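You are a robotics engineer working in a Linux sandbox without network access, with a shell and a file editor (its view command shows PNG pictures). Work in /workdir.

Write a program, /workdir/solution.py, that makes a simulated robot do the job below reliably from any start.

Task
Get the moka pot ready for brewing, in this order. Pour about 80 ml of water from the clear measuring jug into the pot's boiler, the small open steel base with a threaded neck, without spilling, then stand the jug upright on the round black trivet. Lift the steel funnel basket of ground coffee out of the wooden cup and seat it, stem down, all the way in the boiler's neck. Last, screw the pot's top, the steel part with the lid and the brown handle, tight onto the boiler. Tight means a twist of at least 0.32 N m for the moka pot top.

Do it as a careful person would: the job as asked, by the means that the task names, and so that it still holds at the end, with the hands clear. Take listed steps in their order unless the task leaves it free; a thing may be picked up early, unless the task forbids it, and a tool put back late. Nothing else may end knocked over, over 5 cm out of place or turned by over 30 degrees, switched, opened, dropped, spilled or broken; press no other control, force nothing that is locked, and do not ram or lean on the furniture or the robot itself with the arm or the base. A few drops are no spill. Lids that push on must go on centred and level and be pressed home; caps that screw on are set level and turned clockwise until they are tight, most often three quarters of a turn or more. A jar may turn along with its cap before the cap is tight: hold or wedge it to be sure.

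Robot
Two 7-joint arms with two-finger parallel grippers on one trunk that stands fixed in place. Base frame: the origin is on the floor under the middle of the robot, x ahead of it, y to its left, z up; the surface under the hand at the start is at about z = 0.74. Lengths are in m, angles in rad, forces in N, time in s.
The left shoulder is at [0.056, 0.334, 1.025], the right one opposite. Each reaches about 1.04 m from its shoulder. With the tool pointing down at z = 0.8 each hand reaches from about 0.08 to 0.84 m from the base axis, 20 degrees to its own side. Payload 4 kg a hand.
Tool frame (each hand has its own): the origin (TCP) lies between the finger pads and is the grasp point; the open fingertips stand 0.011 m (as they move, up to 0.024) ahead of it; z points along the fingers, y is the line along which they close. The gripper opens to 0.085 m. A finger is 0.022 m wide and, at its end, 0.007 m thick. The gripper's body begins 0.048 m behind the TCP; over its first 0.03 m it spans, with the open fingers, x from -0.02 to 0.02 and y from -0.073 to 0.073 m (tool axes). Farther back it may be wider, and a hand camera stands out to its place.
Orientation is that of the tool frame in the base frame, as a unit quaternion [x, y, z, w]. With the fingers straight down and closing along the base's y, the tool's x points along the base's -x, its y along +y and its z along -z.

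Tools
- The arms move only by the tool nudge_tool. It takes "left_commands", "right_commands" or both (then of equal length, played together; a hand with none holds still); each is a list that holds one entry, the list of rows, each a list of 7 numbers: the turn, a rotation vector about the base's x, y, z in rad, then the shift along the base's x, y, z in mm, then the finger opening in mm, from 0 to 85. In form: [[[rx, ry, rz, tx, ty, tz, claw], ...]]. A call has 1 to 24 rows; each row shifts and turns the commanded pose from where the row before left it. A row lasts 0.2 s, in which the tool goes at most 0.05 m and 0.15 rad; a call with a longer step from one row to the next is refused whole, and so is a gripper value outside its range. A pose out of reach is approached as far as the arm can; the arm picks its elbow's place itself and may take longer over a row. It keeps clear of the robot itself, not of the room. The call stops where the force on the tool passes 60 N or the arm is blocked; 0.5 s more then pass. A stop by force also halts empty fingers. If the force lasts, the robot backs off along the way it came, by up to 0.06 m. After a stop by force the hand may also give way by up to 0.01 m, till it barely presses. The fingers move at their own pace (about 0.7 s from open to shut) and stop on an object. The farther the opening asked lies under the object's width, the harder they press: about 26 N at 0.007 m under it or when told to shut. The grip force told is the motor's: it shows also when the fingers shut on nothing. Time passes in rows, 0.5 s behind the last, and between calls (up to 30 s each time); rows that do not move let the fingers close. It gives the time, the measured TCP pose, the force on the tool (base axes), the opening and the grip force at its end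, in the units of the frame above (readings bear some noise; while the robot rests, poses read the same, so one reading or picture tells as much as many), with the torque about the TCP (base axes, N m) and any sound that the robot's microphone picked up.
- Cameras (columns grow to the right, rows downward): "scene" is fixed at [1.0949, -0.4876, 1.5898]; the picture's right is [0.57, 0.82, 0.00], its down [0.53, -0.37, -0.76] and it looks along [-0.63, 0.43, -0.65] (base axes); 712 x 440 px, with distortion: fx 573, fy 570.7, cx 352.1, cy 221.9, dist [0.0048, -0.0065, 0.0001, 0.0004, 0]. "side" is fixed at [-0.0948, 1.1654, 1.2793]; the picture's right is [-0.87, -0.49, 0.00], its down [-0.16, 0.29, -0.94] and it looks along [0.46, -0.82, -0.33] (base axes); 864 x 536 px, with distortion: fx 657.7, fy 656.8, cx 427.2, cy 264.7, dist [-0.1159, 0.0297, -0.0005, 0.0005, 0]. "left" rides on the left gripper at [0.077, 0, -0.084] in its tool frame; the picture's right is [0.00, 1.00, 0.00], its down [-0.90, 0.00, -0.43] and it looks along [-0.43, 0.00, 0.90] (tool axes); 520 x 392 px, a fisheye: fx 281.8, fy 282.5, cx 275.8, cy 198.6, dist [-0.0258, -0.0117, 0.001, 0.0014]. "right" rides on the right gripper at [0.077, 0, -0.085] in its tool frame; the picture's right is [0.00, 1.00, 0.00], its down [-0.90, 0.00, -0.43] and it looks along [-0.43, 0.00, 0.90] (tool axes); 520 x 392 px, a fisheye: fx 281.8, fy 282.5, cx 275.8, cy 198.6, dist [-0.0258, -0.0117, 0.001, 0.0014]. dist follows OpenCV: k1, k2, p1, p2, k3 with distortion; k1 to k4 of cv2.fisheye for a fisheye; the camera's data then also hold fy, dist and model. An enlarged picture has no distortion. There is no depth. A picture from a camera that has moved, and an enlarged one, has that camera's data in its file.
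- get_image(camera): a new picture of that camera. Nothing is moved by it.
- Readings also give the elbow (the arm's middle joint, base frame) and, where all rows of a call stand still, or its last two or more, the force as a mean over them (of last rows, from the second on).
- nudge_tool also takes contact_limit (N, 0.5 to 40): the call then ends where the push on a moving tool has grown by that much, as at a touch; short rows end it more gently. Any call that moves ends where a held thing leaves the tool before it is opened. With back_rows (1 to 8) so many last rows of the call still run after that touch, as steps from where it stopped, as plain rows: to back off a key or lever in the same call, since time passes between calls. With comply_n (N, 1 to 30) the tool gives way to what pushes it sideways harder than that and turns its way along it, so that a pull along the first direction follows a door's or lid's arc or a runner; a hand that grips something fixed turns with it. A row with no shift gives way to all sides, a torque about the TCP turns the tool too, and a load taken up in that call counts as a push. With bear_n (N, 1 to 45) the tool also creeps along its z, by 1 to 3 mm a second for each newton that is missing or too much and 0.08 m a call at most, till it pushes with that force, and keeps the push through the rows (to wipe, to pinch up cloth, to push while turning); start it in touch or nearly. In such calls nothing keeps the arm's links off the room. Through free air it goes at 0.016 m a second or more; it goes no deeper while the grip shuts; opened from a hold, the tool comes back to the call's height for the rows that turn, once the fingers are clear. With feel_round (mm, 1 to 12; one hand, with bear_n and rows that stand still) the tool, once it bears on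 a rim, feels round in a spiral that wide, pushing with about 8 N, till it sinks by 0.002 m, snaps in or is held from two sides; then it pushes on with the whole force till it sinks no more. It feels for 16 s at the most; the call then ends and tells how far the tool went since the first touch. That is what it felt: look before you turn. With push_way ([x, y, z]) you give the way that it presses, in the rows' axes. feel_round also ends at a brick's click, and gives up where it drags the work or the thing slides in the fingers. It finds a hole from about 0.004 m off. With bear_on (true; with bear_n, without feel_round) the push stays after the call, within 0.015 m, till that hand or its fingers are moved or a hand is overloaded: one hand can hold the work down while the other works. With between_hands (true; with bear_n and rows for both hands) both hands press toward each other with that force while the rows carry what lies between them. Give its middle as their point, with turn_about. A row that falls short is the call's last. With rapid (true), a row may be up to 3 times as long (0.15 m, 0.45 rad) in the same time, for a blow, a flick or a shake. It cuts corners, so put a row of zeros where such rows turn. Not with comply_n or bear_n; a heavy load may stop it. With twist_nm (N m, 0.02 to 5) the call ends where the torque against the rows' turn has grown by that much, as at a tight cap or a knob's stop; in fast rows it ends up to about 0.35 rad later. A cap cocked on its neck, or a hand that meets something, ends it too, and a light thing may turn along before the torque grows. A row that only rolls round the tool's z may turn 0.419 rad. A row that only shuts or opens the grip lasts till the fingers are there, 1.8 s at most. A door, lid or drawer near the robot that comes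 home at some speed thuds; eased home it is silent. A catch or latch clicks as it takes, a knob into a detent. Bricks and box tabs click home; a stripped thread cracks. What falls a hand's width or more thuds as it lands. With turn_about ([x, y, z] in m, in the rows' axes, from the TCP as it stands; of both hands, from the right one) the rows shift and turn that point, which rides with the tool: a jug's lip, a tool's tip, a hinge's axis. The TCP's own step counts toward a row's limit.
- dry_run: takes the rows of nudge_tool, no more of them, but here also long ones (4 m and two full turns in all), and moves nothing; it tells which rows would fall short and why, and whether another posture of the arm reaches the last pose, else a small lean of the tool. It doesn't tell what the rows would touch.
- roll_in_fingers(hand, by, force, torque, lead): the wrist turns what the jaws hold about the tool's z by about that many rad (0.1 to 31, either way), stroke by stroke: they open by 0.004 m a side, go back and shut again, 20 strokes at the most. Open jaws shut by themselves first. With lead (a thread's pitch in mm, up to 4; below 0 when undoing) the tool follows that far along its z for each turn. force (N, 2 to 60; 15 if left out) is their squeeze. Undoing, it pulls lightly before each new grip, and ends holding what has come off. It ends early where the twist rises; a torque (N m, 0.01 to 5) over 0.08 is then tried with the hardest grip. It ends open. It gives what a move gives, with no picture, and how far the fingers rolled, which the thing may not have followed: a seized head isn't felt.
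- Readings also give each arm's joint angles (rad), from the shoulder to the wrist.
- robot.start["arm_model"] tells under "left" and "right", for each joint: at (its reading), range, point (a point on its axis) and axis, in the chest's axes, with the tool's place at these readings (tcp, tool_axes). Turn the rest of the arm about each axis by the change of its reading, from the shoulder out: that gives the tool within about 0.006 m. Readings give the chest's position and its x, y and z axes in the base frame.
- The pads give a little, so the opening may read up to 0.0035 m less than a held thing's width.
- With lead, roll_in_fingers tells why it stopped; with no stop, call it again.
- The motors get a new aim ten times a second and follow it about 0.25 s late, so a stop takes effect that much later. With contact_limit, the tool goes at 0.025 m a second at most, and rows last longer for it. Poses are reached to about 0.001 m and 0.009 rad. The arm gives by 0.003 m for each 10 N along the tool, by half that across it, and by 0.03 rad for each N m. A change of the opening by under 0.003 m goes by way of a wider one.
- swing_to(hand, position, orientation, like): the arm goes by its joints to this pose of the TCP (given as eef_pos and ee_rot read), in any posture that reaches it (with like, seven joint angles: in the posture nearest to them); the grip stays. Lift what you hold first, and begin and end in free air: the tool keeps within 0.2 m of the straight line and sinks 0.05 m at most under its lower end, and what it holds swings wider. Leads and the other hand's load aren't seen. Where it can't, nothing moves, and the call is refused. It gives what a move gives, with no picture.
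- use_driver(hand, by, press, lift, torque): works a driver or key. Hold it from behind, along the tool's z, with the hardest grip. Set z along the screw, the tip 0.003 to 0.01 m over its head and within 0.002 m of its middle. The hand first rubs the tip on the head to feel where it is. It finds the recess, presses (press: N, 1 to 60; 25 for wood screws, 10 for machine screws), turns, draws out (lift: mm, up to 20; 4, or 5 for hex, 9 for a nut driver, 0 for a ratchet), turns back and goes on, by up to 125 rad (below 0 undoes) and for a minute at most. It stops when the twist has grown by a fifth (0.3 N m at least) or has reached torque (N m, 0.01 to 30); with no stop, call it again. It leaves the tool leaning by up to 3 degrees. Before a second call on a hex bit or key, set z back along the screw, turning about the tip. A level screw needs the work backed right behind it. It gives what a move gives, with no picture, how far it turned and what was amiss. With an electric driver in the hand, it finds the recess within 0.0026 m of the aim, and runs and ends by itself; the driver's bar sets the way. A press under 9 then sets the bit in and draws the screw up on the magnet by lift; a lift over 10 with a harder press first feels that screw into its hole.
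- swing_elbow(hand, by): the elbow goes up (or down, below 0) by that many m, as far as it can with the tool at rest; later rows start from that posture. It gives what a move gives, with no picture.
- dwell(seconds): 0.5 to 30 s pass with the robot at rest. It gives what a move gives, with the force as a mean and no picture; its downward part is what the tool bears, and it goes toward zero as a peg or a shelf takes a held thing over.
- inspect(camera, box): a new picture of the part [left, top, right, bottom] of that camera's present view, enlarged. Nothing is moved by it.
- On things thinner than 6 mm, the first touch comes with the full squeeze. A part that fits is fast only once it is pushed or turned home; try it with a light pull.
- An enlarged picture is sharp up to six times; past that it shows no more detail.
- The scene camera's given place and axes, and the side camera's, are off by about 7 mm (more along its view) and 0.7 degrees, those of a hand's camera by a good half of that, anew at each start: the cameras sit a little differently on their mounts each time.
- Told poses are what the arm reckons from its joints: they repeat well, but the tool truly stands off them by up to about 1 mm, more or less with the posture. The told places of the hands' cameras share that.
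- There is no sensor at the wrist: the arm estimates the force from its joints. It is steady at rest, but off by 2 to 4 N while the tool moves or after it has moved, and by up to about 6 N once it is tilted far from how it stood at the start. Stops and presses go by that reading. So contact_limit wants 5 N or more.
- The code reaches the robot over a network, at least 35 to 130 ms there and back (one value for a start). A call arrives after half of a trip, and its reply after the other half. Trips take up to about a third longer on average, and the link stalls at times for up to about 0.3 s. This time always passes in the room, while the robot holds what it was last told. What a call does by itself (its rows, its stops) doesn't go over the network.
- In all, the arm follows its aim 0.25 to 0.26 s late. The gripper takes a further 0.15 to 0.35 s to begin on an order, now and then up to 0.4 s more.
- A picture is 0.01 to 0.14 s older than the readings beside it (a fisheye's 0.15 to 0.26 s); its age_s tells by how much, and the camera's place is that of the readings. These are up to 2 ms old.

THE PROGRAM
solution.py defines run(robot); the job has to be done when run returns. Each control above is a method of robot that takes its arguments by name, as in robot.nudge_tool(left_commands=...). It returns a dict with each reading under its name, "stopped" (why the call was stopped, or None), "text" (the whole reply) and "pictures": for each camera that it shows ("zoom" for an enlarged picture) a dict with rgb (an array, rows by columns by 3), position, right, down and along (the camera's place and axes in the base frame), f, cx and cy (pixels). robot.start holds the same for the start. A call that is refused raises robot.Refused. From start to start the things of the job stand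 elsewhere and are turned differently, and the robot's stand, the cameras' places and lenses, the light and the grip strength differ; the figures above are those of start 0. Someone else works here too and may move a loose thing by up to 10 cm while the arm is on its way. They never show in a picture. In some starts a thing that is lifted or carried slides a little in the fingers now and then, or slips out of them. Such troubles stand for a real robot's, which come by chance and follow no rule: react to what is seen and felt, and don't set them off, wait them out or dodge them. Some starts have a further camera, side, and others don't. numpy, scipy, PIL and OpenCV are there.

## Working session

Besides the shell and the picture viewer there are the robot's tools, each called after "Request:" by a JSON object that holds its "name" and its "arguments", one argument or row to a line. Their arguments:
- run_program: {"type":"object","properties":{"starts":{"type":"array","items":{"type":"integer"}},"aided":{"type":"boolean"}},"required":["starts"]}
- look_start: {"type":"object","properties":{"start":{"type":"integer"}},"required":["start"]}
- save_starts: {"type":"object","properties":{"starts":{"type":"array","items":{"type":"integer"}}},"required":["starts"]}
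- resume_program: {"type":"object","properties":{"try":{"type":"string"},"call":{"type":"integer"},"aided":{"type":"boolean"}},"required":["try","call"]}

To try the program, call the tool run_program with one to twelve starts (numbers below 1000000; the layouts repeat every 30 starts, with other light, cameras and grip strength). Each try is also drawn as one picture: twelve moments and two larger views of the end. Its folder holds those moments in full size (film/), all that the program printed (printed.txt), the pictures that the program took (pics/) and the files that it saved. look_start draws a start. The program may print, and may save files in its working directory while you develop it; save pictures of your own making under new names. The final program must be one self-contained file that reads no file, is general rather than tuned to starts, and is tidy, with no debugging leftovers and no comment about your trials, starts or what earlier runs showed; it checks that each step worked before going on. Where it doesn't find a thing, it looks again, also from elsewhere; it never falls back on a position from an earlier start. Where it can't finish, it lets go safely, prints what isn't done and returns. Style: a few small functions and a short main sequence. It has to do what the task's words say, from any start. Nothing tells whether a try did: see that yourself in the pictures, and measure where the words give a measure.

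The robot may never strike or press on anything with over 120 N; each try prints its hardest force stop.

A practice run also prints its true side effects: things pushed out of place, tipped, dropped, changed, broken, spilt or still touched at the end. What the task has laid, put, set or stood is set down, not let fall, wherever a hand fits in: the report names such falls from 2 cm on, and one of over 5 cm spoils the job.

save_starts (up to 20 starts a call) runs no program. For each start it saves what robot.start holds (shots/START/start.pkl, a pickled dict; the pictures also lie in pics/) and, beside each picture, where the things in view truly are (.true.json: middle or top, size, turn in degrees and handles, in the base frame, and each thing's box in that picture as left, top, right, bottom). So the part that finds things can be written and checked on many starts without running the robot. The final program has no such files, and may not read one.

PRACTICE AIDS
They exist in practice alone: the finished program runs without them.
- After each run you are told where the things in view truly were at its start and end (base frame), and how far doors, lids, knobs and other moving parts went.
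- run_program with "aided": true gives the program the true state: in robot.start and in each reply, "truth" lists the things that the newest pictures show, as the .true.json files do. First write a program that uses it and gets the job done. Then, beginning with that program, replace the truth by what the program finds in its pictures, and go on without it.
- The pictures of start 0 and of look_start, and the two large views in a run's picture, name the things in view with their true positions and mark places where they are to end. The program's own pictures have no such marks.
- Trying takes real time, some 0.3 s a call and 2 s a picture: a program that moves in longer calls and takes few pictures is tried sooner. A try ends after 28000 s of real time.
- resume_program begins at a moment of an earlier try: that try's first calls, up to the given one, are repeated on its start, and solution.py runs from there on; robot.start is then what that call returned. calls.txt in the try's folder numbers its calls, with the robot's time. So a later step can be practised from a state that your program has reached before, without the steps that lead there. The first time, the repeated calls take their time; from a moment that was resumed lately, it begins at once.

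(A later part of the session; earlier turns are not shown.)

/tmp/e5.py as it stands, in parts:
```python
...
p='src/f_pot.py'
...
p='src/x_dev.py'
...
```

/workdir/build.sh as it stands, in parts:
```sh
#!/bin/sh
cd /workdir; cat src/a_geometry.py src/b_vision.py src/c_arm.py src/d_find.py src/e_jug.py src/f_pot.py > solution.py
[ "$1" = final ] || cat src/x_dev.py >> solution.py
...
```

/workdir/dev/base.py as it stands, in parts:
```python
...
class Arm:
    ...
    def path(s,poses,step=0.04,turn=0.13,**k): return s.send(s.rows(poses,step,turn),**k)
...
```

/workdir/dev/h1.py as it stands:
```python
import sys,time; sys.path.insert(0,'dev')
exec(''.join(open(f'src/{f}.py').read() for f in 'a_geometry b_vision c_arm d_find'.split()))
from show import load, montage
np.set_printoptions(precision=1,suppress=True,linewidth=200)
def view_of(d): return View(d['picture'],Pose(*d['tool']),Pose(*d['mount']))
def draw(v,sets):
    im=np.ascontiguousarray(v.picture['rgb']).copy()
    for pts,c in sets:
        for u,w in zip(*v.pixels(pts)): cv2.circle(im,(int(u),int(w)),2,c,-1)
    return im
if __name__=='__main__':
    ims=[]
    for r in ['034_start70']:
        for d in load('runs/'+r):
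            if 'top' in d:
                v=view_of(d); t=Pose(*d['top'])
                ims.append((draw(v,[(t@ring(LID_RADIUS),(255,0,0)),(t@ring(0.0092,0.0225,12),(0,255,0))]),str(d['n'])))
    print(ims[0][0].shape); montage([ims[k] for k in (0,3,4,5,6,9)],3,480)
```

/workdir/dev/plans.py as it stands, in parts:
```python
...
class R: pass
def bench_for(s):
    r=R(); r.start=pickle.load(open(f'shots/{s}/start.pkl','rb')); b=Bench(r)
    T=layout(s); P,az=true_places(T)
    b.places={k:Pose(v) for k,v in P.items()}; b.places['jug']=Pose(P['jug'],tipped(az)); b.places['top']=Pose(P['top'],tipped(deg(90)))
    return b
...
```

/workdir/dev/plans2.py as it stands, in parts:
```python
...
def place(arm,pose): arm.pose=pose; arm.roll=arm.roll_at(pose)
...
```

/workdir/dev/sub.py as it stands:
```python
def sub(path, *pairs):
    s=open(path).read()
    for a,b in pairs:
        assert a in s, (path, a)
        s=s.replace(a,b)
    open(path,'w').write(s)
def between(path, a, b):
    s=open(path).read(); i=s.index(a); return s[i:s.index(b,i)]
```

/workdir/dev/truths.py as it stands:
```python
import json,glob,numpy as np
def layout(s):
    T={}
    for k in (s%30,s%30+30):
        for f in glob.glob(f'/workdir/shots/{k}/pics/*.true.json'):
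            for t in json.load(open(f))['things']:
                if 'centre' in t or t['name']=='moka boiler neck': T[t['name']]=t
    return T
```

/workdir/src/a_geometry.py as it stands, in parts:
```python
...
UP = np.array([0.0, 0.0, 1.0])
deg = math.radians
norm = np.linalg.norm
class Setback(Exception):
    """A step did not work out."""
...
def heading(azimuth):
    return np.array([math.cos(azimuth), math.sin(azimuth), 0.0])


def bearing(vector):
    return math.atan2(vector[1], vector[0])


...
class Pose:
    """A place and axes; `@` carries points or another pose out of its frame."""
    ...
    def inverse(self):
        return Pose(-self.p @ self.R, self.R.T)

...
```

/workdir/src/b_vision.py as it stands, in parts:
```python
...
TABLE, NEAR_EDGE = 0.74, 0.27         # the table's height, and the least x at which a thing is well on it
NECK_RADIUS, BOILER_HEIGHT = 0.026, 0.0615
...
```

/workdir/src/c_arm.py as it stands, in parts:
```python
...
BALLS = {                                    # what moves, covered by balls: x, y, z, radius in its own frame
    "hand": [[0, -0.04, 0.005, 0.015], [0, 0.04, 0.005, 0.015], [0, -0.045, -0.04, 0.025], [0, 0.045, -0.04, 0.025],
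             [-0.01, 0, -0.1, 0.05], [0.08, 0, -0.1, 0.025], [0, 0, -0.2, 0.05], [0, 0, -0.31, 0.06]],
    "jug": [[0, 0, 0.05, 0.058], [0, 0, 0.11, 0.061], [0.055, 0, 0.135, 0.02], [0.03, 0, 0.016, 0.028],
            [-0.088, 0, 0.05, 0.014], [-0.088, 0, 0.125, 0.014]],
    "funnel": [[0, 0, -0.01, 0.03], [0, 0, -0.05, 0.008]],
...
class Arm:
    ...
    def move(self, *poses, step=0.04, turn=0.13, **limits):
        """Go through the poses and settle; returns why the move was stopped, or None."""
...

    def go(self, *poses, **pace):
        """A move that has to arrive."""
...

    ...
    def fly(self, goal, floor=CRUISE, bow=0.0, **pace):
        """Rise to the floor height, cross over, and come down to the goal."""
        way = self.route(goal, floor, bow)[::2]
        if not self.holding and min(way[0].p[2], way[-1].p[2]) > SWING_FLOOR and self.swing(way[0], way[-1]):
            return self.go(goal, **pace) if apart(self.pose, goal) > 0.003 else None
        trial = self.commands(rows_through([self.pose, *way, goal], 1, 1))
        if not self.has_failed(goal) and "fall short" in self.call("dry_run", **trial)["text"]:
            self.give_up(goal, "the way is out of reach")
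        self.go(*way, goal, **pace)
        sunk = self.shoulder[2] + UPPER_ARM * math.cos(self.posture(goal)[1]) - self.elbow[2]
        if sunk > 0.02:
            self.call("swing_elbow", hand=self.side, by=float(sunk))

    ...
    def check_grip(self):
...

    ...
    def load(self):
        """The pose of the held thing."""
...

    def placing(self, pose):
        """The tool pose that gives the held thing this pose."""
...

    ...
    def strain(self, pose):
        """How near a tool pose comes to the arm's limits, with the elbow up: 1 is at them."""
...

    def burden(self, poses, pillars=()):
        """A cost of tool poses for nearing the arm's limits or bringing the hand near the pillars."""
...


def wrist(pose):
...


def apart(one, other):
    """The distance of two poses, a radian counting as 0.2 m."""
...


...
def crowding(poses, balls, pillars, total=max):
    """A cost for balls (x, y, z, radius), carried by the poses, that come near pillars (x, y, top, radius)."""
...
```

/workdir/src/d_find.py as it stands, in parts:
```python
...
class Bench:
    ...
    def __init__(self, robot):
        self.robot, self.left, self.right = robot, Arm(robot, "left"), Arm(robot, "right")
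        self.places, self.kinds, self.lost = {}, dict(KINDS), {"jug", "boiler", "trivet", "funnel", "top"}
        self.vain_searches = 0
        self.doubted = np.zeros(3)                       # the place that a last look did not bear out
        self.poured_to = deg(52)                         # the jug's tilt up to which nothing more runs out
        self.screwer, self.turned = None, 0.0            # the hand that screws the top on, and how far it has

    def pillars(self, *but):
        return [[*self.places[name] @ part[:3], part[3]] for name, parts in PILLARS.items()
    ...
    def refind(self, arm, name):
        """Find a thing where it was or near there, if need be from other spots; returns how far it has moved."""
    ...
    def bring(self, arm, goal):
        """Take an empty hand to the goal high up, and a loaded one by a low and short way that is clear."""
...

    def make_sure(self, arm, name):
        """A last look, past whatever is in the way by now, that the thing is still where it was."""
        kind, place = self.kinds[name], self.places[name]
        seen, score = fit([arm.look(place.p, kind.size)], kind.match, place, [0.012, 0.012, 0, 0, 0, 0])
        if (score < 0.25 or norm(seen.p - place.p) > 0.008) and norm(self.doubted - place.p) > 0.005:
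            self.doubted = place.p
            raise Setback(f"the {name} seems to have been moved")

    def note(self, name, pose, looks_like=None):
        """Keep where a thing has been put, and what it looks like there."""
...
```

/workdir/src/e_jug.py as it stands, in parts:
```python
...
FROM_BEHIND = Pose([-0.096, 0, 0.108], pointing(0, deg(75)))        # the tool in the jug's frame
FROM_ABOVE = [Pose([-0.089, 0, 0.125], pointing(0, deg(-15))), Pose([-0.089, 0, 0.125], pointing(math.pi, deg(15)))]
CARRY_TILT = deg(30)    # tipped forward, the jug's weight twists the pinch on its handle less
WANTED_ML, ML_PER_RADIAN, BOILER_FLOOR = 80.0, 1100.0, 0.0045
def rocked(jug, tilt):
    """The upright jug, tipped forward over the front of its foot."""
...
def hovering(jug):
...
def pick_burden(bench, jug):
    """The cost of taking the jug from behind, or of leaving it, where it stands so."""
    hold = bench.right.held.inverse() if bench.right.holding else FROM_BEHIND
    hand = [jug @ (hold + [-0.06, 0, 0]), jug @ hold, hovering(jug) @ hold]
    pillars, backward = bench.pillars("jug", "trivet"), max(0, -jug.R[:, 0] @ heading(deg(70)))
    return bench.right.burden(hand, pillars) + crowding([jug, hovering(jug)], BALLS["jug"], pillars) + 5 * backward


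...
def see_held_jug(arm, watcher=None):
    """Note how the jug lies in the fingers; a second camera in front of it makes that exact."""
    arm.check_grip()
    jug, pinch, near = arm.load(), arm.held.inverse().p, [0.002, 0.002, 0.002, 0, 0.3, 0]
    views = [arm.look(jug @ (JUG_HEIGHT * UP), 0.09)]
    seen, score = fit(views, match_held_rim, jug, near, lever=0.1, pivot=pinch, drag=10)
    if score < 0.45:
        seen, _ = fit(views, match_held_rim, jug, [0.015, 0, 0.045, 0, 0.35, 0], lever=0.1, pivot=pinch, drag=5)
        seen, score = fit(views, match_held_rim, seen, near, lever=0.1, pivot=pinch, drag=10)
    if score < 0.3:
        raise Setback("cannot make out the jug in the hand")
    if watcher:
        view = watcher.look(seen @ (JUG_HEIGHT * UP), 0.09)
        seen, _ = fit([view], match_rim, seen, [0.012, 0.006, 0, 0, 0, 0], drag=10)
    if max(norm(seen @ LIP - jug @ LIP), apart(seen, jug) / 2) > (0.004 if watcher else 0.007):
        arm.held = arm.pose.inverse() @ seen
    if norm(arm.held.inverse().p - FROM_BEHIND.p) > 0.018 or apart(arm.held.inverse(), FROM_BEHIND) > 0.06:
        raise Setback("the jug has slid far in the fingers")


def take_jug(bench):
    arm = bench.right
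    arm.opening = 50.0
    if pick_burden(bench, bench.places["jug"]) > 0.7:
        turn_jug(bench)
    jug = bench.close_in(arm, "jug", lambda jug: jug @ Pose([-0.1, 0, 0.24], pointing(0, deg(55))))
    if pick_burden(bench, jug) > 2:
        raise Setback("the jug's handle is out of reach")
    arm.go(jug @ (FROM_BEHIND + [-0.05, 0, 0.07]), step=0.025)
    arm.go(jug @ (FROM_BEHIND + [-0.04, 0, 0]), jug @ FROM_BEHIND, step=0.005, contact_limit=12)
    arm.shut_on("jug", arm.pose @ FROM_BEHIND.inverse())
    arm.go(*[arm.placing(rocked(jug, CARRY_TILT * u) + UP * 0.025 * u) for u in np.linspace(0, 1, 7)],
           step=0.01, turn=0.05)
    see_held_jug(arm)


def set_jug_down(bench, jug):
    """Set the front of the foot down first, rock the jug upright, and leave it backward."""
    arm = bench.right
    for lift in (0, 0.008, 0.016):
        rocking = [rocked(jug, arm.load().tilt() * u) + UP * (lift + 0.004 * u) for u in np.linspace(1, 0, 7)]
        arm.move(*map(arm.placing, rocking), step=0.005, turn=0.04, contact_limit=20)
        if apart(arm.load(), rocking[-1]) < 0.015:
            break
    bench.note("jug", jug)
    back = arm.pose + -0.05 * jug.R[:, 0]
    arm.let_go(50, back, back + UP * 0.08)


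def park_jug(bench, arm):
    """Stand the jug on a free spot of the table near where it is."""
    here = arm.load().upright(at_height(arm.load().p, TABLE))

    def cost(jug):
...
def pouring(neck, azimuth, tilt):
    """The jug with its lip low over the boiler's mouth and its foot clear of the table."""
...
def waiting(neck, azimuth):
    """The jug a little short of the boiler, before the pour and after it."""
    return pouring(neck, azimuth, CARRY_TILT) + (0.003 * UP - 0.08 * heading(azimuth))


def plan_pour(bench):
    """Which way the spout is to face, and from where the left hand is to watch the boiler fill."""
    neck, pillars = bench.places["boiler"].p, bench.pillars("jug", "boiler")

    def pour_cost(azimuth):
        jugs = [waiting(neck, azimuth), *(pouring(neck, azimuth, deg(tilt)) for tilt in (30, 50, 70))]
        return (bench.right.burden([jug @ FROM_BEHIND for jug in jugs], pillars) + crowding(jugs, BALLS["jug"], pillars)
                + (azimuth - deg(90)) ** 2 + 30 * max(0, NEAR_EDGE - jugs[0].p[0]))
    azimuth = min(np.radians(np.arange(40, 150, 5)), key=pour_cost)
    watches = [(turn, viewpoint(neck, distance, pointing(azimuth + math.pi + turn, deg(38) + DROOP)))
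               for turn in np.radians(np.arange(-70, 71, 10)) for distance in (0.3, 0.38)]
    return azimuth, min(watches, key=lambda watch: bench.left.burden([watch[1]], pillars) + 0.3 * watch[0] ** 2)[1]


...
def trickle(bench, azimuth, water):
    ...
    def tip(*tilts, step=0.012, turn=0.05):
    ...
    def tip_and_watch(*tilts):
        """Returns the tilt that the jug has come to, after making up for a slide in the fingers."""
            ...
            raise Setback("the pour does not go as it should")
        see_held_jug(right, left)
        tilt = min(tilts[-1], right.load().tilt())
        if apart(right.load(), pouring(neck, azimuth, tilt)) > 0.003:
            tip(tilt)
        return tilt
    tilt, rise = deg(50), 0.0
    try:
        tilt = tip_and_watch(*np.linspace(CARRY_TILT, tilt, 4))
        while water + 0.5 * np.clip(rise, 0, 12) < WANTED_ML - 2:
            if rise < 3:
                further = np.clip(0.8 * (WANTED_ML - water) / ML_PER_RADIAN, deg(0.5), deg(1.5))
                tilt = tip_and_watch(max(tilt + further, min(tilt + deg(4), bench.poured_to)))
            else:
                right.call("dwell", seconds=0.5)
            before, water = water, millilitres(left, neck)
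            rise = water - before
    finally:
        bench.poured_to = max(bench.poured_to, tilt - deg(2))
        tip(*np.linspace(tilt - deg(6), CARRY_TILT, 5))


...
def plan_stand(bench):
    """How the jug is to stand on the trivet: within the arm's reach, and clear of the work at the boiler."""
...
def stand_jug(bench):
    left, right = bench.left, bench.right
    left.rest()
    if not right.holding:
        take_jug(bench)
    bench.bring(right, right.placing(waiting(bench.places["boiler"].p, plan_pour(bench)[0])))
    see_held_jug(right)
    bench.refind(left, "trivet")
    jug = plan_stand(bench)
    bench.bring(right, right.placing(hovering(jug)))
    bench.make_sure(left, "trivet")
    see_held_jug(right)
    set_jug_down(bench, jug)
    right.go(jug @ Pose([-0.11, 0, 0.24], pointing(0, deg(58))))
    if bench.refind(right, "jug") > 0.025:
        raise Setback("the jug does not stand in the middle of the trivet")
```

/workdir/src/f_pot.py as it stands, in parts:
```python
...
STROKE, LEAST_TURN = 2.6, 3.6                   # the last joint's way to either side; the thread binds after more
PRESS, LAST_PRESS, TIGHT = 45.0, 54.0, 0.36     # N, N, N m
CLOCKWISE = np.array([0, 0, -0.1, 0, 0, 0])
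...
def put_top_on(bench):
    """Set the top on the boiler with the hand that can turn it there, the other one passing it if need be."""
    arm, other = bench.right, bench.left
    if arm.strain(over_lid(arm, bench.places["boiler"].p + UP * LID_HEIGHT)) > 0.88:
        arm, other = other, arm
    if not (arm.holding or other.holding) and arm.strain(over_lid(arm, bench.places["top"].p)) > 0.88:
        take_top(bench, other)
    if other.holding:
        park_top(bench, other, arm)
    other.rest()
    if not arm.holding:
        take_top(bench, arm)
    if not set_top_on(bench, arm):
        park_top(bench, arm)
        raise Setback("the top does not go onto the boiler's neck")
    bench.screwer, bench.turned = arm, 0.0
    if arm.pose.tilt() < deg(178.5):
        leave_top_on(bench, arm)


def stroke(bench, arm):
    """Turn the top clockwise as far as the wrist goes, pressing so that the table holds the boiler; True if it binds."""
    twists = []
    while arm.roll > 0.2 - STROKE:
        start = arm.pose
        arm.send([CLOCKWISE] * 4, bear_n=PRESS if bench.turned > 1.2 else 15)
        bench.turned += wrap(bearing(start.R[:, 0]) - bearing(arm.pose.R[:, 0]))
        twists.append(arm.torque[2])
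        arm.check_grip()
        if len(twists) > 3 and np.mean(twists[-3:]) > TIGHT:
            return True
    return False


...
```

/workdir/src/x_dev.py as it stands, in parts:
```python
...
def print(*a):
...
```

```bash
cd /workdir; python dev/f1.py; for s in 304 305 308 311 307; do echo == $s; grep -n "funnel in hand\|  at \|seated\|STOPPED\|PRINT" runs/036_start$s/log.txt | sed -n '1,40p' | cut -c1-170 | grep -v "jug\|top in" | head -14; done
```

```text
start302 194 h 42 old-true [2.2 0.6 0. ] near-old [-1.2  0.6  0. ] 0.63 funnel-near [-0.1 -0.4 20.1] tilt [-0.3 -2.5 57.2]
start304 181 h 42 old-true [0.1 1.6 0. ] near-old [-1.4 -0.9  0. ] 0.65 funnel-near [ 1.3  0.9 21.4] tilt [ 0.5 -0.3 57.3]
start304 186 h 75 old-true [1.8 0.2 0. ] near-old [-2.   0.9  0. ] 0.45 funnel-near [-1.3  0.9 55.6] tilt [ 9.  -3.5 56.5]
start304 193 h 42 old-true [0.4 1.7 0. ] near-old [-2.  -0.6  0. ] 0.49 funnel-near [ 2.2 -0.3 20.5] tilt [-0.1 -0.2 57.3]
start305 185 h 42 old-true [-1.1 -2.   0. ] near-old [-0.5  0.1  0. ] 0.53 funnel-near [ 0.3 -0.4 20.5] tilt [-0.3  0.2 57.3]
start306 232 h 42 old-true [0.2 0.4 0. ] near-old [-1.5  0.1  0. ] 0.61 funnel-near [ 1.3 -0.8 21.1] tilt [-0.2  0.2 57.3]
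start307 179 h 42 old-true [-0.1 -0.9  0. ] near-old [-1.6  0.1  0. ] 0.61 funnel-near [ 2.2  0.1 21. ] tilt [-0.4  0.1 57.3]
start308 209 h 42 old-true [ 1.5 -0.2  0. ] near-old [-3.6 -0.1  0. ] 0.58 funnel-near [ 3.9 -0.2 21.2] tilt [-0.5  0.1 57.3]
start309 189 h 42 old-true [0.8 0.3 0. ] near-old [-0.6 -0.4  0. ] 0.65 funnel-near [ 0.2 -0.4 20.6] tilt [-0.5 -0.3 57.3]
start310 176 h 42 old-true [-0.1  0.2  0. ] near-old [-1.   0.4  0. ] 0.65 funnel-near [ 0.6 -1.  21. ] tilt [ 0.4  0.4 57.3]
start311 179 h 42 old-true [-0.5  0.2  0. ] near-old [-1.6 -0.6  0. ] 0.59 funnel-near [ 2.4  0.3 20.5] tilt [-0.1  0.2 57.3]
_start47 227 h 42 old-true [-0.6 -1.   0. ] near-old [-0.7 -0.   0. ] 0.63 funnel-near [-0.1  0.4 20.4] tilt [-1.1 -3.  57.2]
== 304
74:[144] PRINT The boiler holds about 84 ml of water.
90:[174] funnel in hand 0.81 [-3.   0.2 14.7] [ 0.92   0.136 -0.369] tilt 1.2 true 1 err [-0.9  0.3 -1.5]
93:[178] funnel in hand 0.85 [-3.3  0.8 14.9] [ 0.92   0.136 -0.369] tilt 0.5 true 1 err [-1.2  0.9 -0.8]
94:[180]   at [ 0.4  0.5 42.1] [ 1.  0. -1.] [ 0.45 -0.05  0.4 ] 0.054
95:[181] funnel in hand 0.84 [-3.2  0.4 14.9] [ 0.922  0.134 -0.363] tilt 0.3 true 1 err [-0.5  0.9 -1.4]
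96:[182]   ! STOPPED right nudge_tool stopped in row 11 (right hand): touch
97:[182]   at [-0.   0.7 20.7] [ 1. -1. -1.] [ 0.59 -0.07  0.06] 0.0536
98:[183] PRINT Setback: the funnel does not go into the boiler's neck None
99:[186] funnel in hand 0.84 [-1.5  0.5 15.5] [ 0.959  0.198 -0.203] tilt 10.0 true 10 err [-0.6 -0.4 -0.7]
102:[190] funnel in hand 0.82 [-1.4  0.3 15.2] [ 0.958  0.195 -0.211] tilt 0.2 true 0 err [-0.8  0.9 -0.6]
103:[192]   at [ 0.6  0.2 41.6] [-1.  2. -0.] [ 0.05 -0.17  0.04] 0.0536
104:[193] funnel in hand 0.82 [-1.6  0.6 15.3] [ 0.956  0.203 -0.214] tilt 0.2 true 0 err [-0.9  0.5 -1. ]
105:[194]   ! STOPPED right nudge_tool stopped in row 12 (right hand): touch
106:[194]   at [ 0.3 -0.1 17.3] [1. 0. 1.] [ 0.03 -0.03  0.38] 0.0536
== 305
74:[147] PRINT The boiler holds about 85 ml of water.
90:[178] funnel in hand 0.79 [-2.8  1.1 14.2] [ 0.931  0.105 -0.35 ] tilt 1.5 true 0 err [ 2.  -0.6 -1.5]
93:[182] funnel in hand 0.83 [-2.8  0.8 15. ] [ 0.934  0.107 -0.341] tilt 0.4 true 1 err [ 1.3  0.1 -1.4]
94:[184]   at [ 0.3  0.1 41.8] [-2.  0.  4.] [-0.55 -0.04 -0.41] 0.0548
95:[185] funnel in hand 0.85 [-3.1  0.6 14.7] [ 0.935  0.098 -0.34 ] tilt 0.3 true 0 err [ 2.1  0.6 -1. ]
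96:[186]   at [ 0.5 -1.2 12.8] [-2. -1.  9.] [-0.36  0.17 -0.2 ] 0.0548
98:[190] seated? 0.89 [ 0.5 -1.4 11.1] 8.6 [0.426, -0.003, 0.787] 9
100:[192]   ! STOPPED right nudge_tool stopped in row 17 (right hand): touch
101:[192] PRINT Setback: the funnel does not go all the way in None
102:[198] seated? 0.85 [ 0.7 -4.1  0.4] 1.5 [0.426, -0.001, 0.775] 0
112:[214] PRINT Setback: the top has slid far in the fingers [0.59, 0.74]
114:[220]   ! STOPPED right nudge_tool stopped in row 10 (right hand): touch
115:[220]   at [  72.6 -138.2   27.6] [-1.  1.  3.] [-0.2  -0.07 -0.09] 0.0804
126:[244]   ! STOPPED right nudge_tool stopped in row 12 (right hand): touch
== 308
71:[140] PRINT The boiler holds about 80 ml of water.
78:[151] PRINT Setback: the trivet seems to have been moved [0.39]
97:[201] funnel in hand 0.78 [-1.5  0.3 13.5] [ 0.939  0.1   -0.33 ] tilt 3.2 true 4 err [-1.4 -0.2  1. ]
100:[206] funnel in hand 0.86 [-1.7  0.3 14.7] [ 0.935  0.094 -0.341] tilt 0.8 true 1 err [0.4 0.5 0.5]
101:[208]   at [ 0.5  0.9 42.2] [ 2. -2.  1.] [-0.09 -0.12 -0.06] 0.0549
102:[209] funnel in hand 0.85 [-1.9 -0.2 14. ] [ 0.932  0.092 -0.35 ] tilt 0.5 true 1 err [ 0.  -0.1 -0.3]
103:[210]   ! STOPPED right nudge_tool stopped in row 12 (right hand): touch
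104:[210]   at [-0.1 -0.6 17.4] [ 3. -2.  2.] [ 0.04 -0.04  0.13] 0.0543
106:[214] seated? 0.82 [-0.3 -2.4 17.9] 27.4 [0.302, -0.023, 0.793] 20
108:[216]   ! STOPPED right nudge_tool stopped in row 15 (right hand): touch
109:[216] PRINT Setback: the funnel does not go all the way in None
110:[222] seated? 0.85 [-1.9 -2.5 18.2] 21.3 [0.307, -0.02, 0.795] 29
111:[224]   ! STOPPED right nudge_tool stopped in row 15 (right hand): touch
112:[224] PRINT Setback: the funnel does not go all the way in None
== 311
71:[141] PRINT The boiler holds about 87 ml of water.
87:[171] funnel in hand 0.78 [-2.2  0.5 14.3] [ 0.925  0.124 -0.358] tilt 1.8 true 1 err [ 0.3 -0.1 -0.8]
90:[176] funnel in hand 0.84 [-2.5  0.4 14.5] [ 0.927  0.116 -0.356] tilt 0.7 true 2 err [-0.   0.1 -1.7]
91:[178]   at [ 0.2  0.8 41.7] [-1. -1.  2.] [-0.35 -0.31 -0.56] 0.0543
92:[179] funnel in hand 0.78 [-2.6  0.3 14.6] [ 0.927  0.11  -0.359] tilt 0.3 true 1 err [ 0.   0.4 -2. ]
93:[180]   ! STOPPED right nudge_tool stopped in row 12 (right hand): touch
94:[180]   at [ 0.3  1.4 19.5] [-0. -2.  0.] [-0.06 -0.14 -0.37] 0.054
96:[184] seated? 0.82 [ 0.4 -2.9  1.1] 1.0 [0.319, 0.103, 0.775] 0
108:[203]   ! STOPPED right nudge_tool stopped in row 9 (right hand): touch
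109:[203]   at [ 0.  -0.2 91.2] [ 1.  1. -0.] [-0.18 -0.14 -0.32] 0.0805
110:[204]   at [ 0.1 -0.4 91.1] [-1. -2.  8.] [-0.2  -0.05 -0.26] 0.0805
112:[206]   ! STOPPED right nudge_tool stopped in row 3 (right hand): it sank and bears again, or is held from two sides
113:[206]   at [ 2.1  0.1 81.8] [-0.  0. -2.] [-0.04 -0.25 -0.06] 0.0805
167:[280] PRINT The moka pot is ready.
== 307
72:[141] PRINT The boiler holds about 85 ml of water.
88:[171] funnel in hand 0.8 [-2.3  1.2 14.5] [ 0.933  0.11  -0.343] tilt 0.4 true 1 err [ 0.9 -0.7 -1.1]
91:[176] funnel in hand 0.86 [-2.2  0.9 14.7] [ 0.936  0.093 -0.341] tilt 1.4 true 2 err [ 0.5  0.5 -1.3]
92:[178]   at [ 0.1  0.1 42.5] [-0.  1. -1.] [ 0.13 -0.03  0.01] 0.0547
93:[179] funnel in hand 0.84 [-2.5  0.5 15.3] [ 0.936  0.093 -0.341] tilt 0.4 true 0 err [ 0.5  0.7 -1.5]
94:[180]   at [-0.   0.1 13.1] [ 2. -0.  3.] [0.21 0.19 0.3 ] 0.0547
96:[184] seated? 0.87 [ 0.2 -0.9  0.7] 1.1 [0.313, -0.031, 0.775] 0
108:[203]   ! STOPPED right nudge_tool stopped in row 12 (right hand): touch
109:[203]   at [ 0.6  0.2 81.9] [-0. -0. -2.] [ 0.01 -0.08  0.02] 0.0802
110:[204]   at [ 0.6  0.1 81.9] [-2. -2.  9.] [-0.02 -0.02  0.02] 0.0802
136:[244] PRINT The moka pot is ready.
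```

```bash
cd /workdir; for d in runs/036*; do echo "== $d"; grep "twist" $d/log.txt | awk '{printf "%s:%s ", $3, $NF} END {print ""}'; done; grep "twist" runs/036_start311/log.txt | cut -c1-120 | head -50
```

```text
== runs/036_start301

== runs/036_start302
0.0:-0.07 0.4:-0.04 0.8:-0.05 1.2:-0.13 1.6:0.06 2.0:-0.16 2.4:0.05 2.8:-0.12 3.2:0.16 3.6:0.04 4.0:-0.02 4.4:-0.18 4.8:-0.21 5.2:-0.01 5.6:-0.02 6.0:0.21 6.4:0.17 6.8:0.37 7.2:0.55 
== runs/036_start303

== runs/036_start304
0.0:-0.02 0.4:0.21 0.8:0.13 1.2:0.22 1.6:0.17 2.0:0.19 2.4:0.11 2.8:0.1 3.2:0.28 3.6:0.12 4.0:0.1 4.4:0.09 4.8:0.18 5.2:0.19 5.6:0.19 6.0:0.13 6.4:0.57 6.8:0.55 
== runs/036_start305
0.0:0.11 0.4:0.04 0.8:0.08 1.2:-0.02 1.6:0.04 2.0:0.17 2.4:0.16 2.8:0.02 3.2:0.06 3.6:0.11 4.0:-0.07 4.4:0.07 4.8:0.07 5.2:0.1 5.6:0.08 6.0:0.34 6.4:0.45 6.8:0.68 
== runs/036_start306
0.0:-0.07 0.4:-0.11 0.8:-0.08 1.2:0.02 1.6:-0.01 2.0:-0.02 2.4:-0.01 2.8:0.08 3.2:-0.01 3.6:0.06 4.0:0.0 4.4:0.03 4.8:0.08 5.2:-0.16 5.6:-0.01 6.0:0.26 6.4:0.37 6.8:0.4 7.2:0.47 
== runs/036_start307
0.0:0.02 0.4:-0.03 0.8:-0.04 1.2:-0.05 1.6:0.11 2.0:0.16 2.4:0.08 2.8:0.05 3.2:-0.01 3.6:-0.1 4.0:0.05 4.4:0.07 4.8:0.11 5.2:0.03 5.6:0.1 6.0:0.41 6.4:0.59 
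== runs/036_start308

== runs/036_start309
0.0:0.05 0.4:-0.07 0.8:0.03 1.2:0.07 1.6:0.06 2.0:-0.03 2.4:0.02 2.8:0.02 3.2:-0.16 3.6:-0.18 4.0:0.06 4.4:-0.11 4.8:-0.01 5.2:0.05 5.6:-0.01 6.0:0.37 6.4:0.58 6.8:0.58 
== runs/036_start310
0.0:0.08 0.4:0.03 0.8:0.02 1.2:0.1 1.6:-0.01 2.0:0.18 2.4:-0.01 2.8:0.08 3.2:0.04 3.6:-0.01 4.0:0.02 4.4:0.06 4.8:0.04 5.2:0.03 5.6:0.16 6.0:0.32 6.4:0.54 6.8:0.56 
== runs/036_start311
0.0:-0.24 0.4:-0.25 0.8:-0.23 1.2:-0.26 1.6:-0.28 2.0:-0.29 2.4:-0.25 2.8:-0.32 3.2:-0.35 3.6:-0.12 4.0:-0.3 4.4:-0.13 4.8:-0.21 5.2:-0.35 5.6:-0.1 6.0:0.14 6.4:0.21 6.8:0.28 7.2:0.29 7.6:0.33 8.0:0.3 8.4:0.19 8.8:0.26 9.2:0.4 9.6:0.41 10.0:0.03 10.4:0.3 10.8:0.23 11.2:0.19 11.6:0.21 12.0:0.21 12.4:0.3 12.8:0.28 13.2:0.24 13.6:0.25 14.0:0.31 14.4:0.19 14.8:0.37 15.2:0.46 15.6:0.29 
== runs/036_start32

[208] twist 0.0 [ 2.5  2.6 66.7] [-2.  1. 12.] 0.2 0.0805 -0.24
[209] twist 0.4 [ 2.7  2.7 66.5] [-2. -0. 14.] -0.1 0.0805 -0.25
[210] twist 0.8 [ 2.8  2.7 66.3] [-0. -1. 13.] -0.5 0.0805 -0.23
[211] twist 1.2 [ 2.8  2.5 66.2] [-2. -1. 14.] -0.8 0.0805 -0.26
[212] twist 1.6 [ 3.8  3.  57.5] [-4. -7. 38.] -1.1 0.0805 -0.28
[213] twist 2.0 [ 3.8  3.1 57.2] [-6. -8. 42.] -1.5 0.0805 -0.29
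[214] twist 2.4 [ 3.9  3.8 57.1] [-6. -7. 43.] -1.8 0.0805 -0.25
[215] twist 2.8 [ 3.9  4.  56.9] [-6. -5. 42.] -2.2 0.0805 -0.32
[216] twist 3.2 [ 3.9  4.2 56.7] [-7. -4. 43.] -2.5 0.0805 -0.35
[228] twist 3.6 [ 4.4  6.5 56.6] [-2. -3. 30.] 2.5 0.0815 -0.12
[229] twist 4.0 [ 4.9  6.5 56.2] [-4. -8. 45.] 2.2 0.0815 -0.3
[230] twist 4.4 [ 5.1  6.2 56. ] [-5. -7. 44.] 1.9 0.0815 -0.13
[231] twist 4.8 [ 4.8  6.1 55.8] [-4. -5. 44.] 1.5 0.0815 -0.21
[232] twist 5.2 [ 4.6  6.3 55.7] [-6. -8. 47.] 1.2 0.0813 -0.35
[233] twist 5.6 [ 4.5  6.8 55.6] [-5. -5. 44.] 0.9 0.0813 -0.1
[234] twist 6.0 [ 6.1 10.1 55.4] [-4. -1. 44.] 0.5 0.0813 0.14
[235] twist 6.4 [10.1 10.6 55.1] [ 1. -0. 45.] 0.2 0.0813 0.21
[236] twist 6.8 [11.4  9.5 55.2] [ 3. -1. 46.] -0.2 0.0813 0.28
[237] twist 7.2 [11.3  7.7 55.1] [ 4. -2. 46.] -0.5 0.0813 0.29
[238] twist 7.6 [12.   7.2 54.9] [ 4.  0. 45.] -0.9 0.0807 0.33
[239] twist 8.0 [10.7  5.9 55.2] [ 3. -3. 46.] -1.2 0.0807 0.3
[240] twist 8.4 [ 9.8  6.6 55.1] [ 2. -4. 45.] -1.5 0.0807 0.19
[241] twist 8.8 [ 8.6  6.3 55.2] [ 2. -3. 46.] -1.9 0.0807 0.26
[242] twist 9.2 [ 9.3  7.9 55.1] [ 1.  1. 44.] -2.3 0.0807 0.4
[243] twist 9.6 [ 9.5  7.5 55.1] [ 2.  1. 45.] -2.6 0.0807 0.41
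[256] twist 10.0 [10.3  8.4 55.5] [ 0.  1. 25.] 2.4 0.0815 0.03
[257] twist 10.4 [13.5 11.3 55.2] [ 0. -1. 45.] 2.1 0.0815 0.3
[258] twist 10.8 [15.5 10.6 55.4] [ 4.  0. 44.] 1.8 0.0815 0.23
[259] twist 11.2 [14.2  9.3 55.1] [ 2. -4. 45.] 1.4 0.0813 0.19
[260] twist 11.6 [14.4  9.6 55.2] [ 3. -1. 43.] 1.1 0.0813 0.21
[261] twist 12.0 [15.2  9.8 55.3] [ 1. -3. 46.] 0.8 0.0813 0.21
[262] twist 12.4 [15.5 10.4 55.2] [ 3. -0. 47.] 0.4 0.0807 0.3
[263] twist 12.8 [16.5  9.6 55.4] [ 5.  0. 44.] 0.1 0.0807 0.28
[264] twist 13.2 [17.4  9.2 55.2] [ 3. -1. 45.] -0.3 0.0807 0.24
[265] twist 13.6 [17.8  7.1 55.2] [ 4. -1. 46.] -0.6 0.0807 0.25
[266] twist 14.0 [15.6  6.4 55.1] [ 3. -2. 46.] -0.9 0.0807 0.31
[267] twist 14.4 [14.8  5.8 55.2] [ 2. -5. 44.] -1.3 0.0807 0.19
[268] twist 14.8 [13.3  7.5 55.1] [-0. -4. 46.] -1.6 0.0807 0.37
[269] twist 15.2 [13.1  7.4 55.1] [-3. -4. 46.] -2.0 0.0807 0.46
[270] twist 15.6 [13.9  8.4 55.1] [ 1.  0. 45.] -2.3 0.0807 0.29
```

```bash
cd /workdir; cp -r src src_v3; cat > /tmp/e1.py <<'EOF'
import sys; sys.path.insert(0,'dev')
from sub import *
J='src/e_jug.py'
sub(J,
("CARRY_TILT = deg(30)    # tipped forward, the jug's weight twists the pinch on its handle less",
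 "CARRY_TILT = deg(45)    # tipped so, the jug hangs almost under the pinch on its handle and hardly twists it"),
("""    hold = bench.right.held.inverse() if bench.right.holding else FROM_BEHIND
    hand = [jug @ (hold + [-0.06, 0, 0]), jug @ hold, hovering(jug) @ hold]
""","""    hand = [jug @ (FROM_BEHIND + [-0.06, 0, 0]), jug @ FROM_BEHIND, hovering(jug) @ FROM_BEHIND]
"""),
("apart(arm.held.inverse(), FROM_BEHIND) > 0.06:","apart(arm.held.inverse(), FROM_BEHIND) > 0.09:"),
("""    arm.go(*[arm.placing(rocked(jug, CARRY_TILT * u) + UP * 0.025 * u) for u in np.linspace(0, 1, 7)],
           step=0.01, turn=0.05)
""","""    rocking = [rocked(jug, tilt) for tilt in np.linspace(0, CARRY_TILT, 10)]
    arm.go(*map(arm.placing, [*rocking, hovering(jug)]), step=0.01, turn=0.05)
"""),
(between(J,"def set_jug_down","    bench.note(\"jug\", jug)"),
'''def set_jug_down(bench, jug):
    """Rock the jug upright on the front of its foot, which also undoes a sag in the fingers, and leave it backward."""
    arm, hold = bench.right, bench.right.held.inverse()
    sag = FROM_BEHIND.tilt() - hold.tilt()
    arc = [Pose(rocked(jug, tilt) @ hold.p, rocked(jug, max(tilt, sag)).R @ hold.R)
           for tilt in np.linspace(CARRY_TILT, 0, 10)]

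    def follow(poses, lift):
        nearest = np.argmin([norm((pose.p - arm.pose.p)[:2]) for pose in poses])
        arm.move(*[pose + UP * lift for pose in poses[nearest:]], step=0.006, turn=0.045, contact_limit=20)
        return apart(arm.pose, poses[-1] + UP * lift) < 0.008
    upright = any(follow(arc, lift) for lift in (0.003, 0.018, 0.035))
    if not (upright and arm.move(arc[-1] + UP * -0.02, step=0.002, contact_limit=10)):
        follow(arc[::-1], 0.035)
        raise Setback("the jug does not come to stand")
    arm.move(arm.pose + UP * 0.002)
'''),
("(0.003 * UP - 0.08 * heading(azimuth))","(0.003 * UP - 0.07 * heading(azimuth))"),
("""    neck, pillars = bench.places["boiler"].p, bench.pillars("jug", "boiler")

    def pour_cost(azimuth):
        jugs = [waiting(neck, azimuth), *(pouring(neck, azimuth, deg(tilt)) for tilt in (30, 50, 70))]
        return (bench.right.burden([jug @ FROM_BEHIND for jug in jugs], pillars) + crowding(jugs, BALLS["jug"], pillars)
""","""    arm, neck, pillars = bench.right, bench.places["boiler"].p, bench.pillars("jug", "boiler")

    def pour_cost(azimuth):
        jugs = [waiting(neck, azimuth), *(pouring(neck, azimuth, deg(tilt)) for tilt in (45, 58, 70))]
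        return (arm.burden([arm.placing(jug) for jug in jugs], pillars) + crowding(jugs, BALLS["jug"], pillars)
"""),
("tilt = tip_and_watch(*np.linspace(CARRY_TILT, tilt, 4))","tilt = tip_and_watch(CARRY_TILT, tilt)"),
("""        tip(*np.linspace(tilt - deg(6), CARRY_TILT, 5))
""","""        tip(*np.linspace(tilt - deg(6), CARRY_TILT, 3))
        right.move(right.placing(waiting(neck, azimuth)), step=0.015)
"""),
("""    bench.bring(right, right.placing(waiting(bench.places["boiler"].p, plan_pour(bench)[0])))
    see_held_jug(right)
    bench.refind(left, "trivet")
""","""    if norm(right.load().p - bench.places["trivet"].p) < 0.14:
        bench.bring(right, right.placing(waiting(bench.places["boiler"].p, plan_pour(bench)[0])))
    see_held_jug(right)
    bench.refind(left, "trivet")
"""),
('bench.make_sure(left, "trivet")','bench.make_sure(left, "trivet", 0.016)'),
)
sub('src/d_find.py',
("def make_sure(self, arm, name):","def make_sure(self, arm, name, slack=0.008):"),
("kind.match, place, [0.012, 0.012, 0, 0, 0, 0])\n        if (score < 0.25 or norm(seen.p - place.p) > 0.008)","kind.match, place, [1.5 * slack, 1.5 * slack, 0, 0, 0, 0])\n        if (score < 0.25 or norm(seen.p - place.p) > slack)"),
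("        self.screwer, self.turned = None, 0.0            # the hand that screws the top on, and how far it has\n",
 "        self.screwer, self.turned = None, 0.0            # the hand that screws the top on, and how far it has\n        self.twists = []                                 # the twist that it has felt on the way\n"),
)
sub('src/c_arm.py',("by=float(sunk))","by=float(min(sunk, 0.3)))"))
sub('src/f_pot.py',
("45.0, 54.0, 0.36     # N, N, N m","45.0, 54.0, 0.34     # N, N, and N m more than the free-running thread takes"),
("bench.screwer, bench.turned = arm, 0.0","bench.screwer, bench.turned, bench.twists = arm, 0.0, []"),
("    twists = []\n",""),
("""        twists.append(arm.torque[2])
        arm.check_grip()
        if len(twists) > 3 and np.mean(twists[-3:]) > TIGHT:""","""        bench.twists.append(arm.torque[2])
        arm.check_grip()
        if len(bench.twists) > 5 and np.mean(bench.twists[-3:]) - np.median(bench.twists[:-3][:12]) > TIGHT:"""),
)
EOF
python /tmp/e1.py && ./build.sh && cat dev/plans.py | head -40; python dev/plans2.py jug
```

```text
"""Offline check of the planners on all 30 layouts."""
import sys,pickle,time; sys.path.insert(0,'dev')
exec(''.join(open(f'src/{f}.py').read() for f in 'a_geometry b_vision c_arm d_find e_jug f_pot'.split()))
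from truths import layout
from v1 import true_places
np.set_printoptions(precision=3,suppress=True,linewidth=200)
class R: pass
def bench_for(s):
    r=R(); r.start=pickle.load(open(f'shots/{s}/start.pkl','rb')); b=Bench(r)
    T=layout(s); P,az=true_places(T)
    b.places={k:Pose(v) for k,v in P.items()}; b.places['jug']=Pose(P['jug'],tipped(az)); b.places['top']=Pose(P['top'],tipped(deg(90)))
    return b
if __name__=='__main__':
  for s in range(30):
    b=bench_for(s); t=time.time(); jug=b.places['jug']; line=f'{s:2d} jug {jug.p[:2]} az {math.degrees(bearing(jug.R[:,0])):5.0f} pick {pick_burden(b,jug):6.1f}'
    if pick_burden(b,jug)>1.0:
        hand=plan_turn(b,jug); end=hand[-1]@(jug.inverse()@hand[0]).inverse()
        line+=f' turn->{math.degrees(bearing(end.R[:,0])):4.0f} shift {norm(end.p-jug.p):.2f} cost {b.right.burden(hand,b.pillars("jug")):.1f} strain {max(map(b.right.strain,hand)):.2f} pick {pick_burden(b,end):.1f}'
    else: line+=' '*52
    az,watch=plan_pour(b); neck=b.places['boiler'].p
    hands=[pouring(neck,az,deg(k))@FROM_BEHIND for k in (30,50,70)]
    line+=f' | pour {math.degrees(az):4.0f} {b.right.burden(hands,b.pillars("jug","boiler")):.1f} watch {b.left.burden([watch],b.pillars("jug","boiler")):.1f}'
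    if 'trivet' in b.places:
        j=plan_stand(b,b.places['trivet']); line+=f' | stand {math.degrees(bearing(j.R[:,0])):4.0f} {pick_burden(b,j):.1f} {b.right.burden([waiting(j)@FROM_BEHIND]):.1f} gap {norm((j.p-neck)[:2]):.2f}'
    print(line,f'{time.time()-t:.1f}s')
 0 az  80 pour  90 lift 0.00 bow  0.00 L 0.35 gap  34/ 90 s 0.67 | stand  60 lift 0.00 bow -0.25 L 0.51 gap  23/145 s 1.28 0s
1 no trivet
 2 az 110 pour  85 lift 0.00 bow  0.00 L 0.07 gap  34/ 75 s 0.68 | stand  90 lift 0.03 bow  0.00 L 0.31 gap  24/ 75 s 0.56 0s
 3 az 110 pour  90 lift 0.00 bow  0.00 L 0.19 gap  42/ 80 s 0.78 | stand  95 lift 0.03 bow  0.12 L 0.52 gap  24/ 80 s 0.70 0s
 4 az 120 pour  95 lift 0.00 bow  0.00 L 0.02 gap  60/117 s 0.75 | stand  70 lift 0.00 bow -0.25 L 0.66 gap  23/ 97 s 0.82 0s
 5 az  50 pour  80 lift 0.00 bow  0.00 L 0.32 gap  27/ 84 s 0.73 | stand  70 lift 0.03 bow  0.12 L 0.76 gap  24/ 84 s 1.14 0s
 6 az  70 pour  90 lift 0.00 bow  0.00 L 0.12 gap  60/181 s 0.75 | stand  90 lift 0.03 bow  0.25 L 0.62 gap  24/153 s 0.77 0s
7 no trivet
 8 az 110 pour  95 lift 0.00 bow  0.00 L 0.07 gap  38/114 s 0.75 | stand 100 lift 0.05 bow -0.12 L 0.67 gap  24/126 s 0.75 0s
 9 az 120 pour  90 lift 0.00 bow  0.00 L 0.06 gap  44/145 s 0.76 | stand  95 lift 0.03 bow -0.25 L 0.58 gap  24/111 s 0.71 0s
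10 no trivet
11 az 120 pour  95 lift 0.00 bow  0.00 L 0.04 gap  60/140 s 0.72 | stand  65 lift 0.00 bow -0.25 L 0.71 gap  23/126 s 1.24 0s
12 az  30 pour  90 lift 0.00 bow  0.12 L 0.32 gap  34/159 s 0.63 | stand  60 lift 0.00 bow -0.25 L 0.61 gap  23/130 s 0.92 0s
13 az  70 pour  90 lift 0.00 bow  0.00 L 0.26 gap  60/165 s 0.69 | stand  90 lift 0.03 bow -0.25 L 0.53 gap  24/ 98 s 0.66 0s
14 no trivet
15 az  70 pour  90 lift 0.00 bow  0.00 L 0.15 gap  60/213 s 0.74 | stand  90 lift 0.03 bow -0.25 L 0.67 gap  24/ 95 s 0.74 0s
16 az  80 pour  75 lift 0.00 bow  0.12 L 0.16 gap  39/ 85 s 0.67 | stand  55 lift 0.00 bow  0.25 L 0.70 gap  23/ 85 s 1.39 1s
17 no trivet
18 az  90 pour  90 lift 0.00 bow  0.00 L 0.02 gap  52/202 s 0.81 | stand  95 lift 0.03 bow -0.25 L 0.72 gap  24/ 99 s 0.81 0s
19 az  60 pour  90 lift 0.00 bow  0.00 L 0.20 gap  60/116 s 0.72 | stand 100 lift 0.05 bow  0.12 L 0.69 gap  24/116 s 0.72 0s
20 az 100 pour  90 lift 0.00 bow  0.00 L 0.03 gap  60/117 s 0.74 | stand  70 lift 0.05 bow  0.12 L 0.78 gap  23/117 s 1.03 0s
21 az 100 pour  90 lift 0.00 bow  0.00 L 0.02 gap  60/153 s 0.78 | stand  70 lift 0.05 bow -0.12 L 0.75 gap  24/132 s 0.78 0s
22 az  80 pour  90 lift 0.00 bow  0.00 L 0.35 gap  60/147 s 0.75 | stand  65 lift 0.00 bow -0.25 L 0.59 gap  23/139 s 1.23 1s
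23 az  70 pour  90 lift 0.00 bow  0.00 L 0.24 gap  60/154 s 0.69 | stand  60 lift 0.00 bow -0.25 L 0.63 gap  23/ 87 s 0.85 0s
24 az 110 pour  90 lift 0.00 bow  0.00 L 0.14 gap  60/101 s 0.73 | stand  55 lift 0.03 bow -0.25 L 0.52 gap  24/102 s 0.75 0s
25 az  70 pour  90 lift 0.00 bow  0.00 L 0.11 gap  51/129 s 0.74 | stand  85 lift 0.03 bow  0.25 L 0.62 gap  24/129 s 0.73 0s
26 az  90 pour  95 lift 0.00 bow  0.00 L 0.24 gap  60/128 s 0.75 | stand  65 lift 0.00 bow -0.25 L 0.72 gap  23/ 84 s 1.24 1s
27 az  90 pour  90 lift 0.00 bow  0.00 L 0.04 gap  60/216 s 0.75 | stand  90 lift 0.03 bow  0.25 L 0.67 gap  24/154 s 0.78 0s
28 az  70 pour  90 lift 0.00 bow  0.00 L 0.38 gap  41/ 93 s 0.71 | stand  65 lift 0.00 bow -0.25 L 0.58 gap  23/129 s 1.10 0s
29 no trivet
```

```bash
cd /workdir; cat > dev/p3.py <<'EOF'
from plans2 import *
import plans
for s in range(30):
    b=bench_for(s); R=b.right; b.places['boiler'].p[2]=TABLE+BOILER_HEIGHT
    if 'trivet' not in b.places: continue
    line=f"{s:2d} {b.places['trivet'].p[:2]} "
    for tilt in (20,30,38,45):
        plans.CARRY_TILT=deg(tilt)
        st=plan_stand(b); h=hovering(st)@FROM_BEHIND
        line+=f'| {math.degrees(bearing(st.R[:,0])):3.0f} {R.strain(h):.2f} {norm(wrist(h)-R.shoulder):.3f} c {pick_burden(b,st):5.1f}'
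    print(line)
EOF
python dev/p3.py
```

```text
 0 [0.507 0.438] |  55 0.66 0.598 c   0.1|  55 0.76 0.669 c   0.2|  60 1.03 0.732 c   2.2|  60 1.28 0.790 c   7.2
 2 [0.393 0.114] |  90 0.84 0.365 c   0.4|  90 0.68 0.410 c   0.1|  90 0.52 0.454 c   0.1|  90 0.47 0.497 c   0.1
 3 [0.296 0.363] |  90 0.62 0.468 c   0.1| 100 0.62 0.557 c   0.1| 100 0.66 0.609 c   0.1|  95 0.70 0.652 c   0.1
 4 [0.317 0.404] |  90 0.62 0.513 c   0.1| 105 0.61 0.616 c   0.1|  95 0.67 0.645 c   0.1|  70 0.82 0.683 c   0.3
 5 [0.362 0.47 ] | 100 0.58 0.625 c   0.1|  85 0.67 0.647 c   0.1|  70 0.89 0.699 c   0.6|  70 1.14 0.757 c   4.0
 6 [0.418 0.17 ] |  90 0.79 0.422 c   0.2|  90 0.62 0.469 c   0.2|  90 0.47 0.515 c   0.2|  90 0.48 0.558 c   0.2
 8 [0.352 0.29 ] |  90 0.50 0.444 c   0.1| 100 0.55 0.532 c   0.1| 100 0.57 0.579 c   0.1| 100 0.61 0.623 c   0.1
 9 [0.402 0.214] |  95 0.76 0.454 c   0.2|  95 0.59 0.499 c   0.1|  95 0.48 0.544 c   0.1|  95 0.52 0.586 c   0.1
11 [0.421 0.473] |  90 0.58 0.627 c   0.1|  65 0.72 0.660 c   0.1|  65 0.99 0.723 c   1.7|  65 1.24 0.782 c   6.3
12 [0.449 0.371] |  95 0.61 0.587 c   0.1|  90 0.57 0.624 c   0.1|  60 0.67 0.648 c   0.1|  60 0.92 0.706 c   0.9
13 [0.46  0.214] |  90 0.72 0.489 c   0.1|  90 0.55 0.536 c   0.1|  90 0.45 0.582 c   0.1|  90 0.57 0.626 c   0.1
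15 [0.413 0.227] |  85 0.44 0.428 c   0.2|  90 0.57 0.500 c   0.1|  90 0.49 0.549 c   0.1|  90 0.53 0.595 c   0.1
16 [0.58  0.424] |  60 0.57 0.625 c   0.1|  55 0.87 0.695 c   0.5|  55 1.14 0.758 c   4.1|  55 1.39 0.816 c  10.6
18 [0.342 0.202] |  90 0.49 0.378 c   0.2|  95 0.63 0.449 c   0.1|  95 0.52 0.497 c   0.1|  95 0.57 0.543 c   0.1
19 [0.356 0.273] |  90 0.48 0.435 c   0.1| 100 0.57 0.523 c   0.1| 100 0.55 0.568 c   0.1| 100 0.59 0.612 c   0.1
20 [0.35  0.446] | 100 0.58 0.599 c   0.1|  95 0.64 0.641 c   0.1|  70 0.78 0.673 c   0.2|  70 1.03 0.731 c   2.1
21 [0.43  0.327] |  80 0.51 0.491 c   0.1|  95 0.49 0.594 c   0.1|  90 0.60 0.631 c   0.1|  70 0.73 0.663 c   0.1
22 [0.442 0.459] |  85 0.57 0.614 c   0.1|  60 0.71 0.657 c   0.2|  60 0.98 0.720 c   1.5|  65 1.23 0.778 c   6.0
23 [0.478 0.334] |  90 0.63 0.564 c   0.1|  90 0.53 0.616 c   0.1|  65 0.60 0.633 c   0.1|  60 0.85 0.690 c   0.4
24 [0.419 0.334] |  55 0.70 0.467 c   0.2|  55 0.68 0.540 c   0.2|  55 0.67 0.604 c   0.2|  55 0.73 0.662 c   0.2
25 [0.441 0.154] |  80 0.44 0.391 c   0.2|  85 0.62 0.462 c   0.2|  85 0.45 0.510 c   0.2|  85 0.46 0.556 c   0.2
26 [0.398 0.481] |  90 0.59 0.621 c   0.1|  70 0.71 0.658 c   0.1|  65 0.99 0.722 c   1.6|  65 1.24 0.780 c   6.2
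27 [0.428 0.199] |  90 0.77 0.445 c   0.2|  90 0.59 0.493 c   0.1|  90 0.46 0.540 c   0.1|  90 0.50 0.584 c   0.1
28 [0.406 0.442] |  75 0.64 0.560 c   0.1|  75 0.66 0.630 c   0.1|  65 0.85 0.690 c   0.4|  65 1.10 0.748 c   3.3
```

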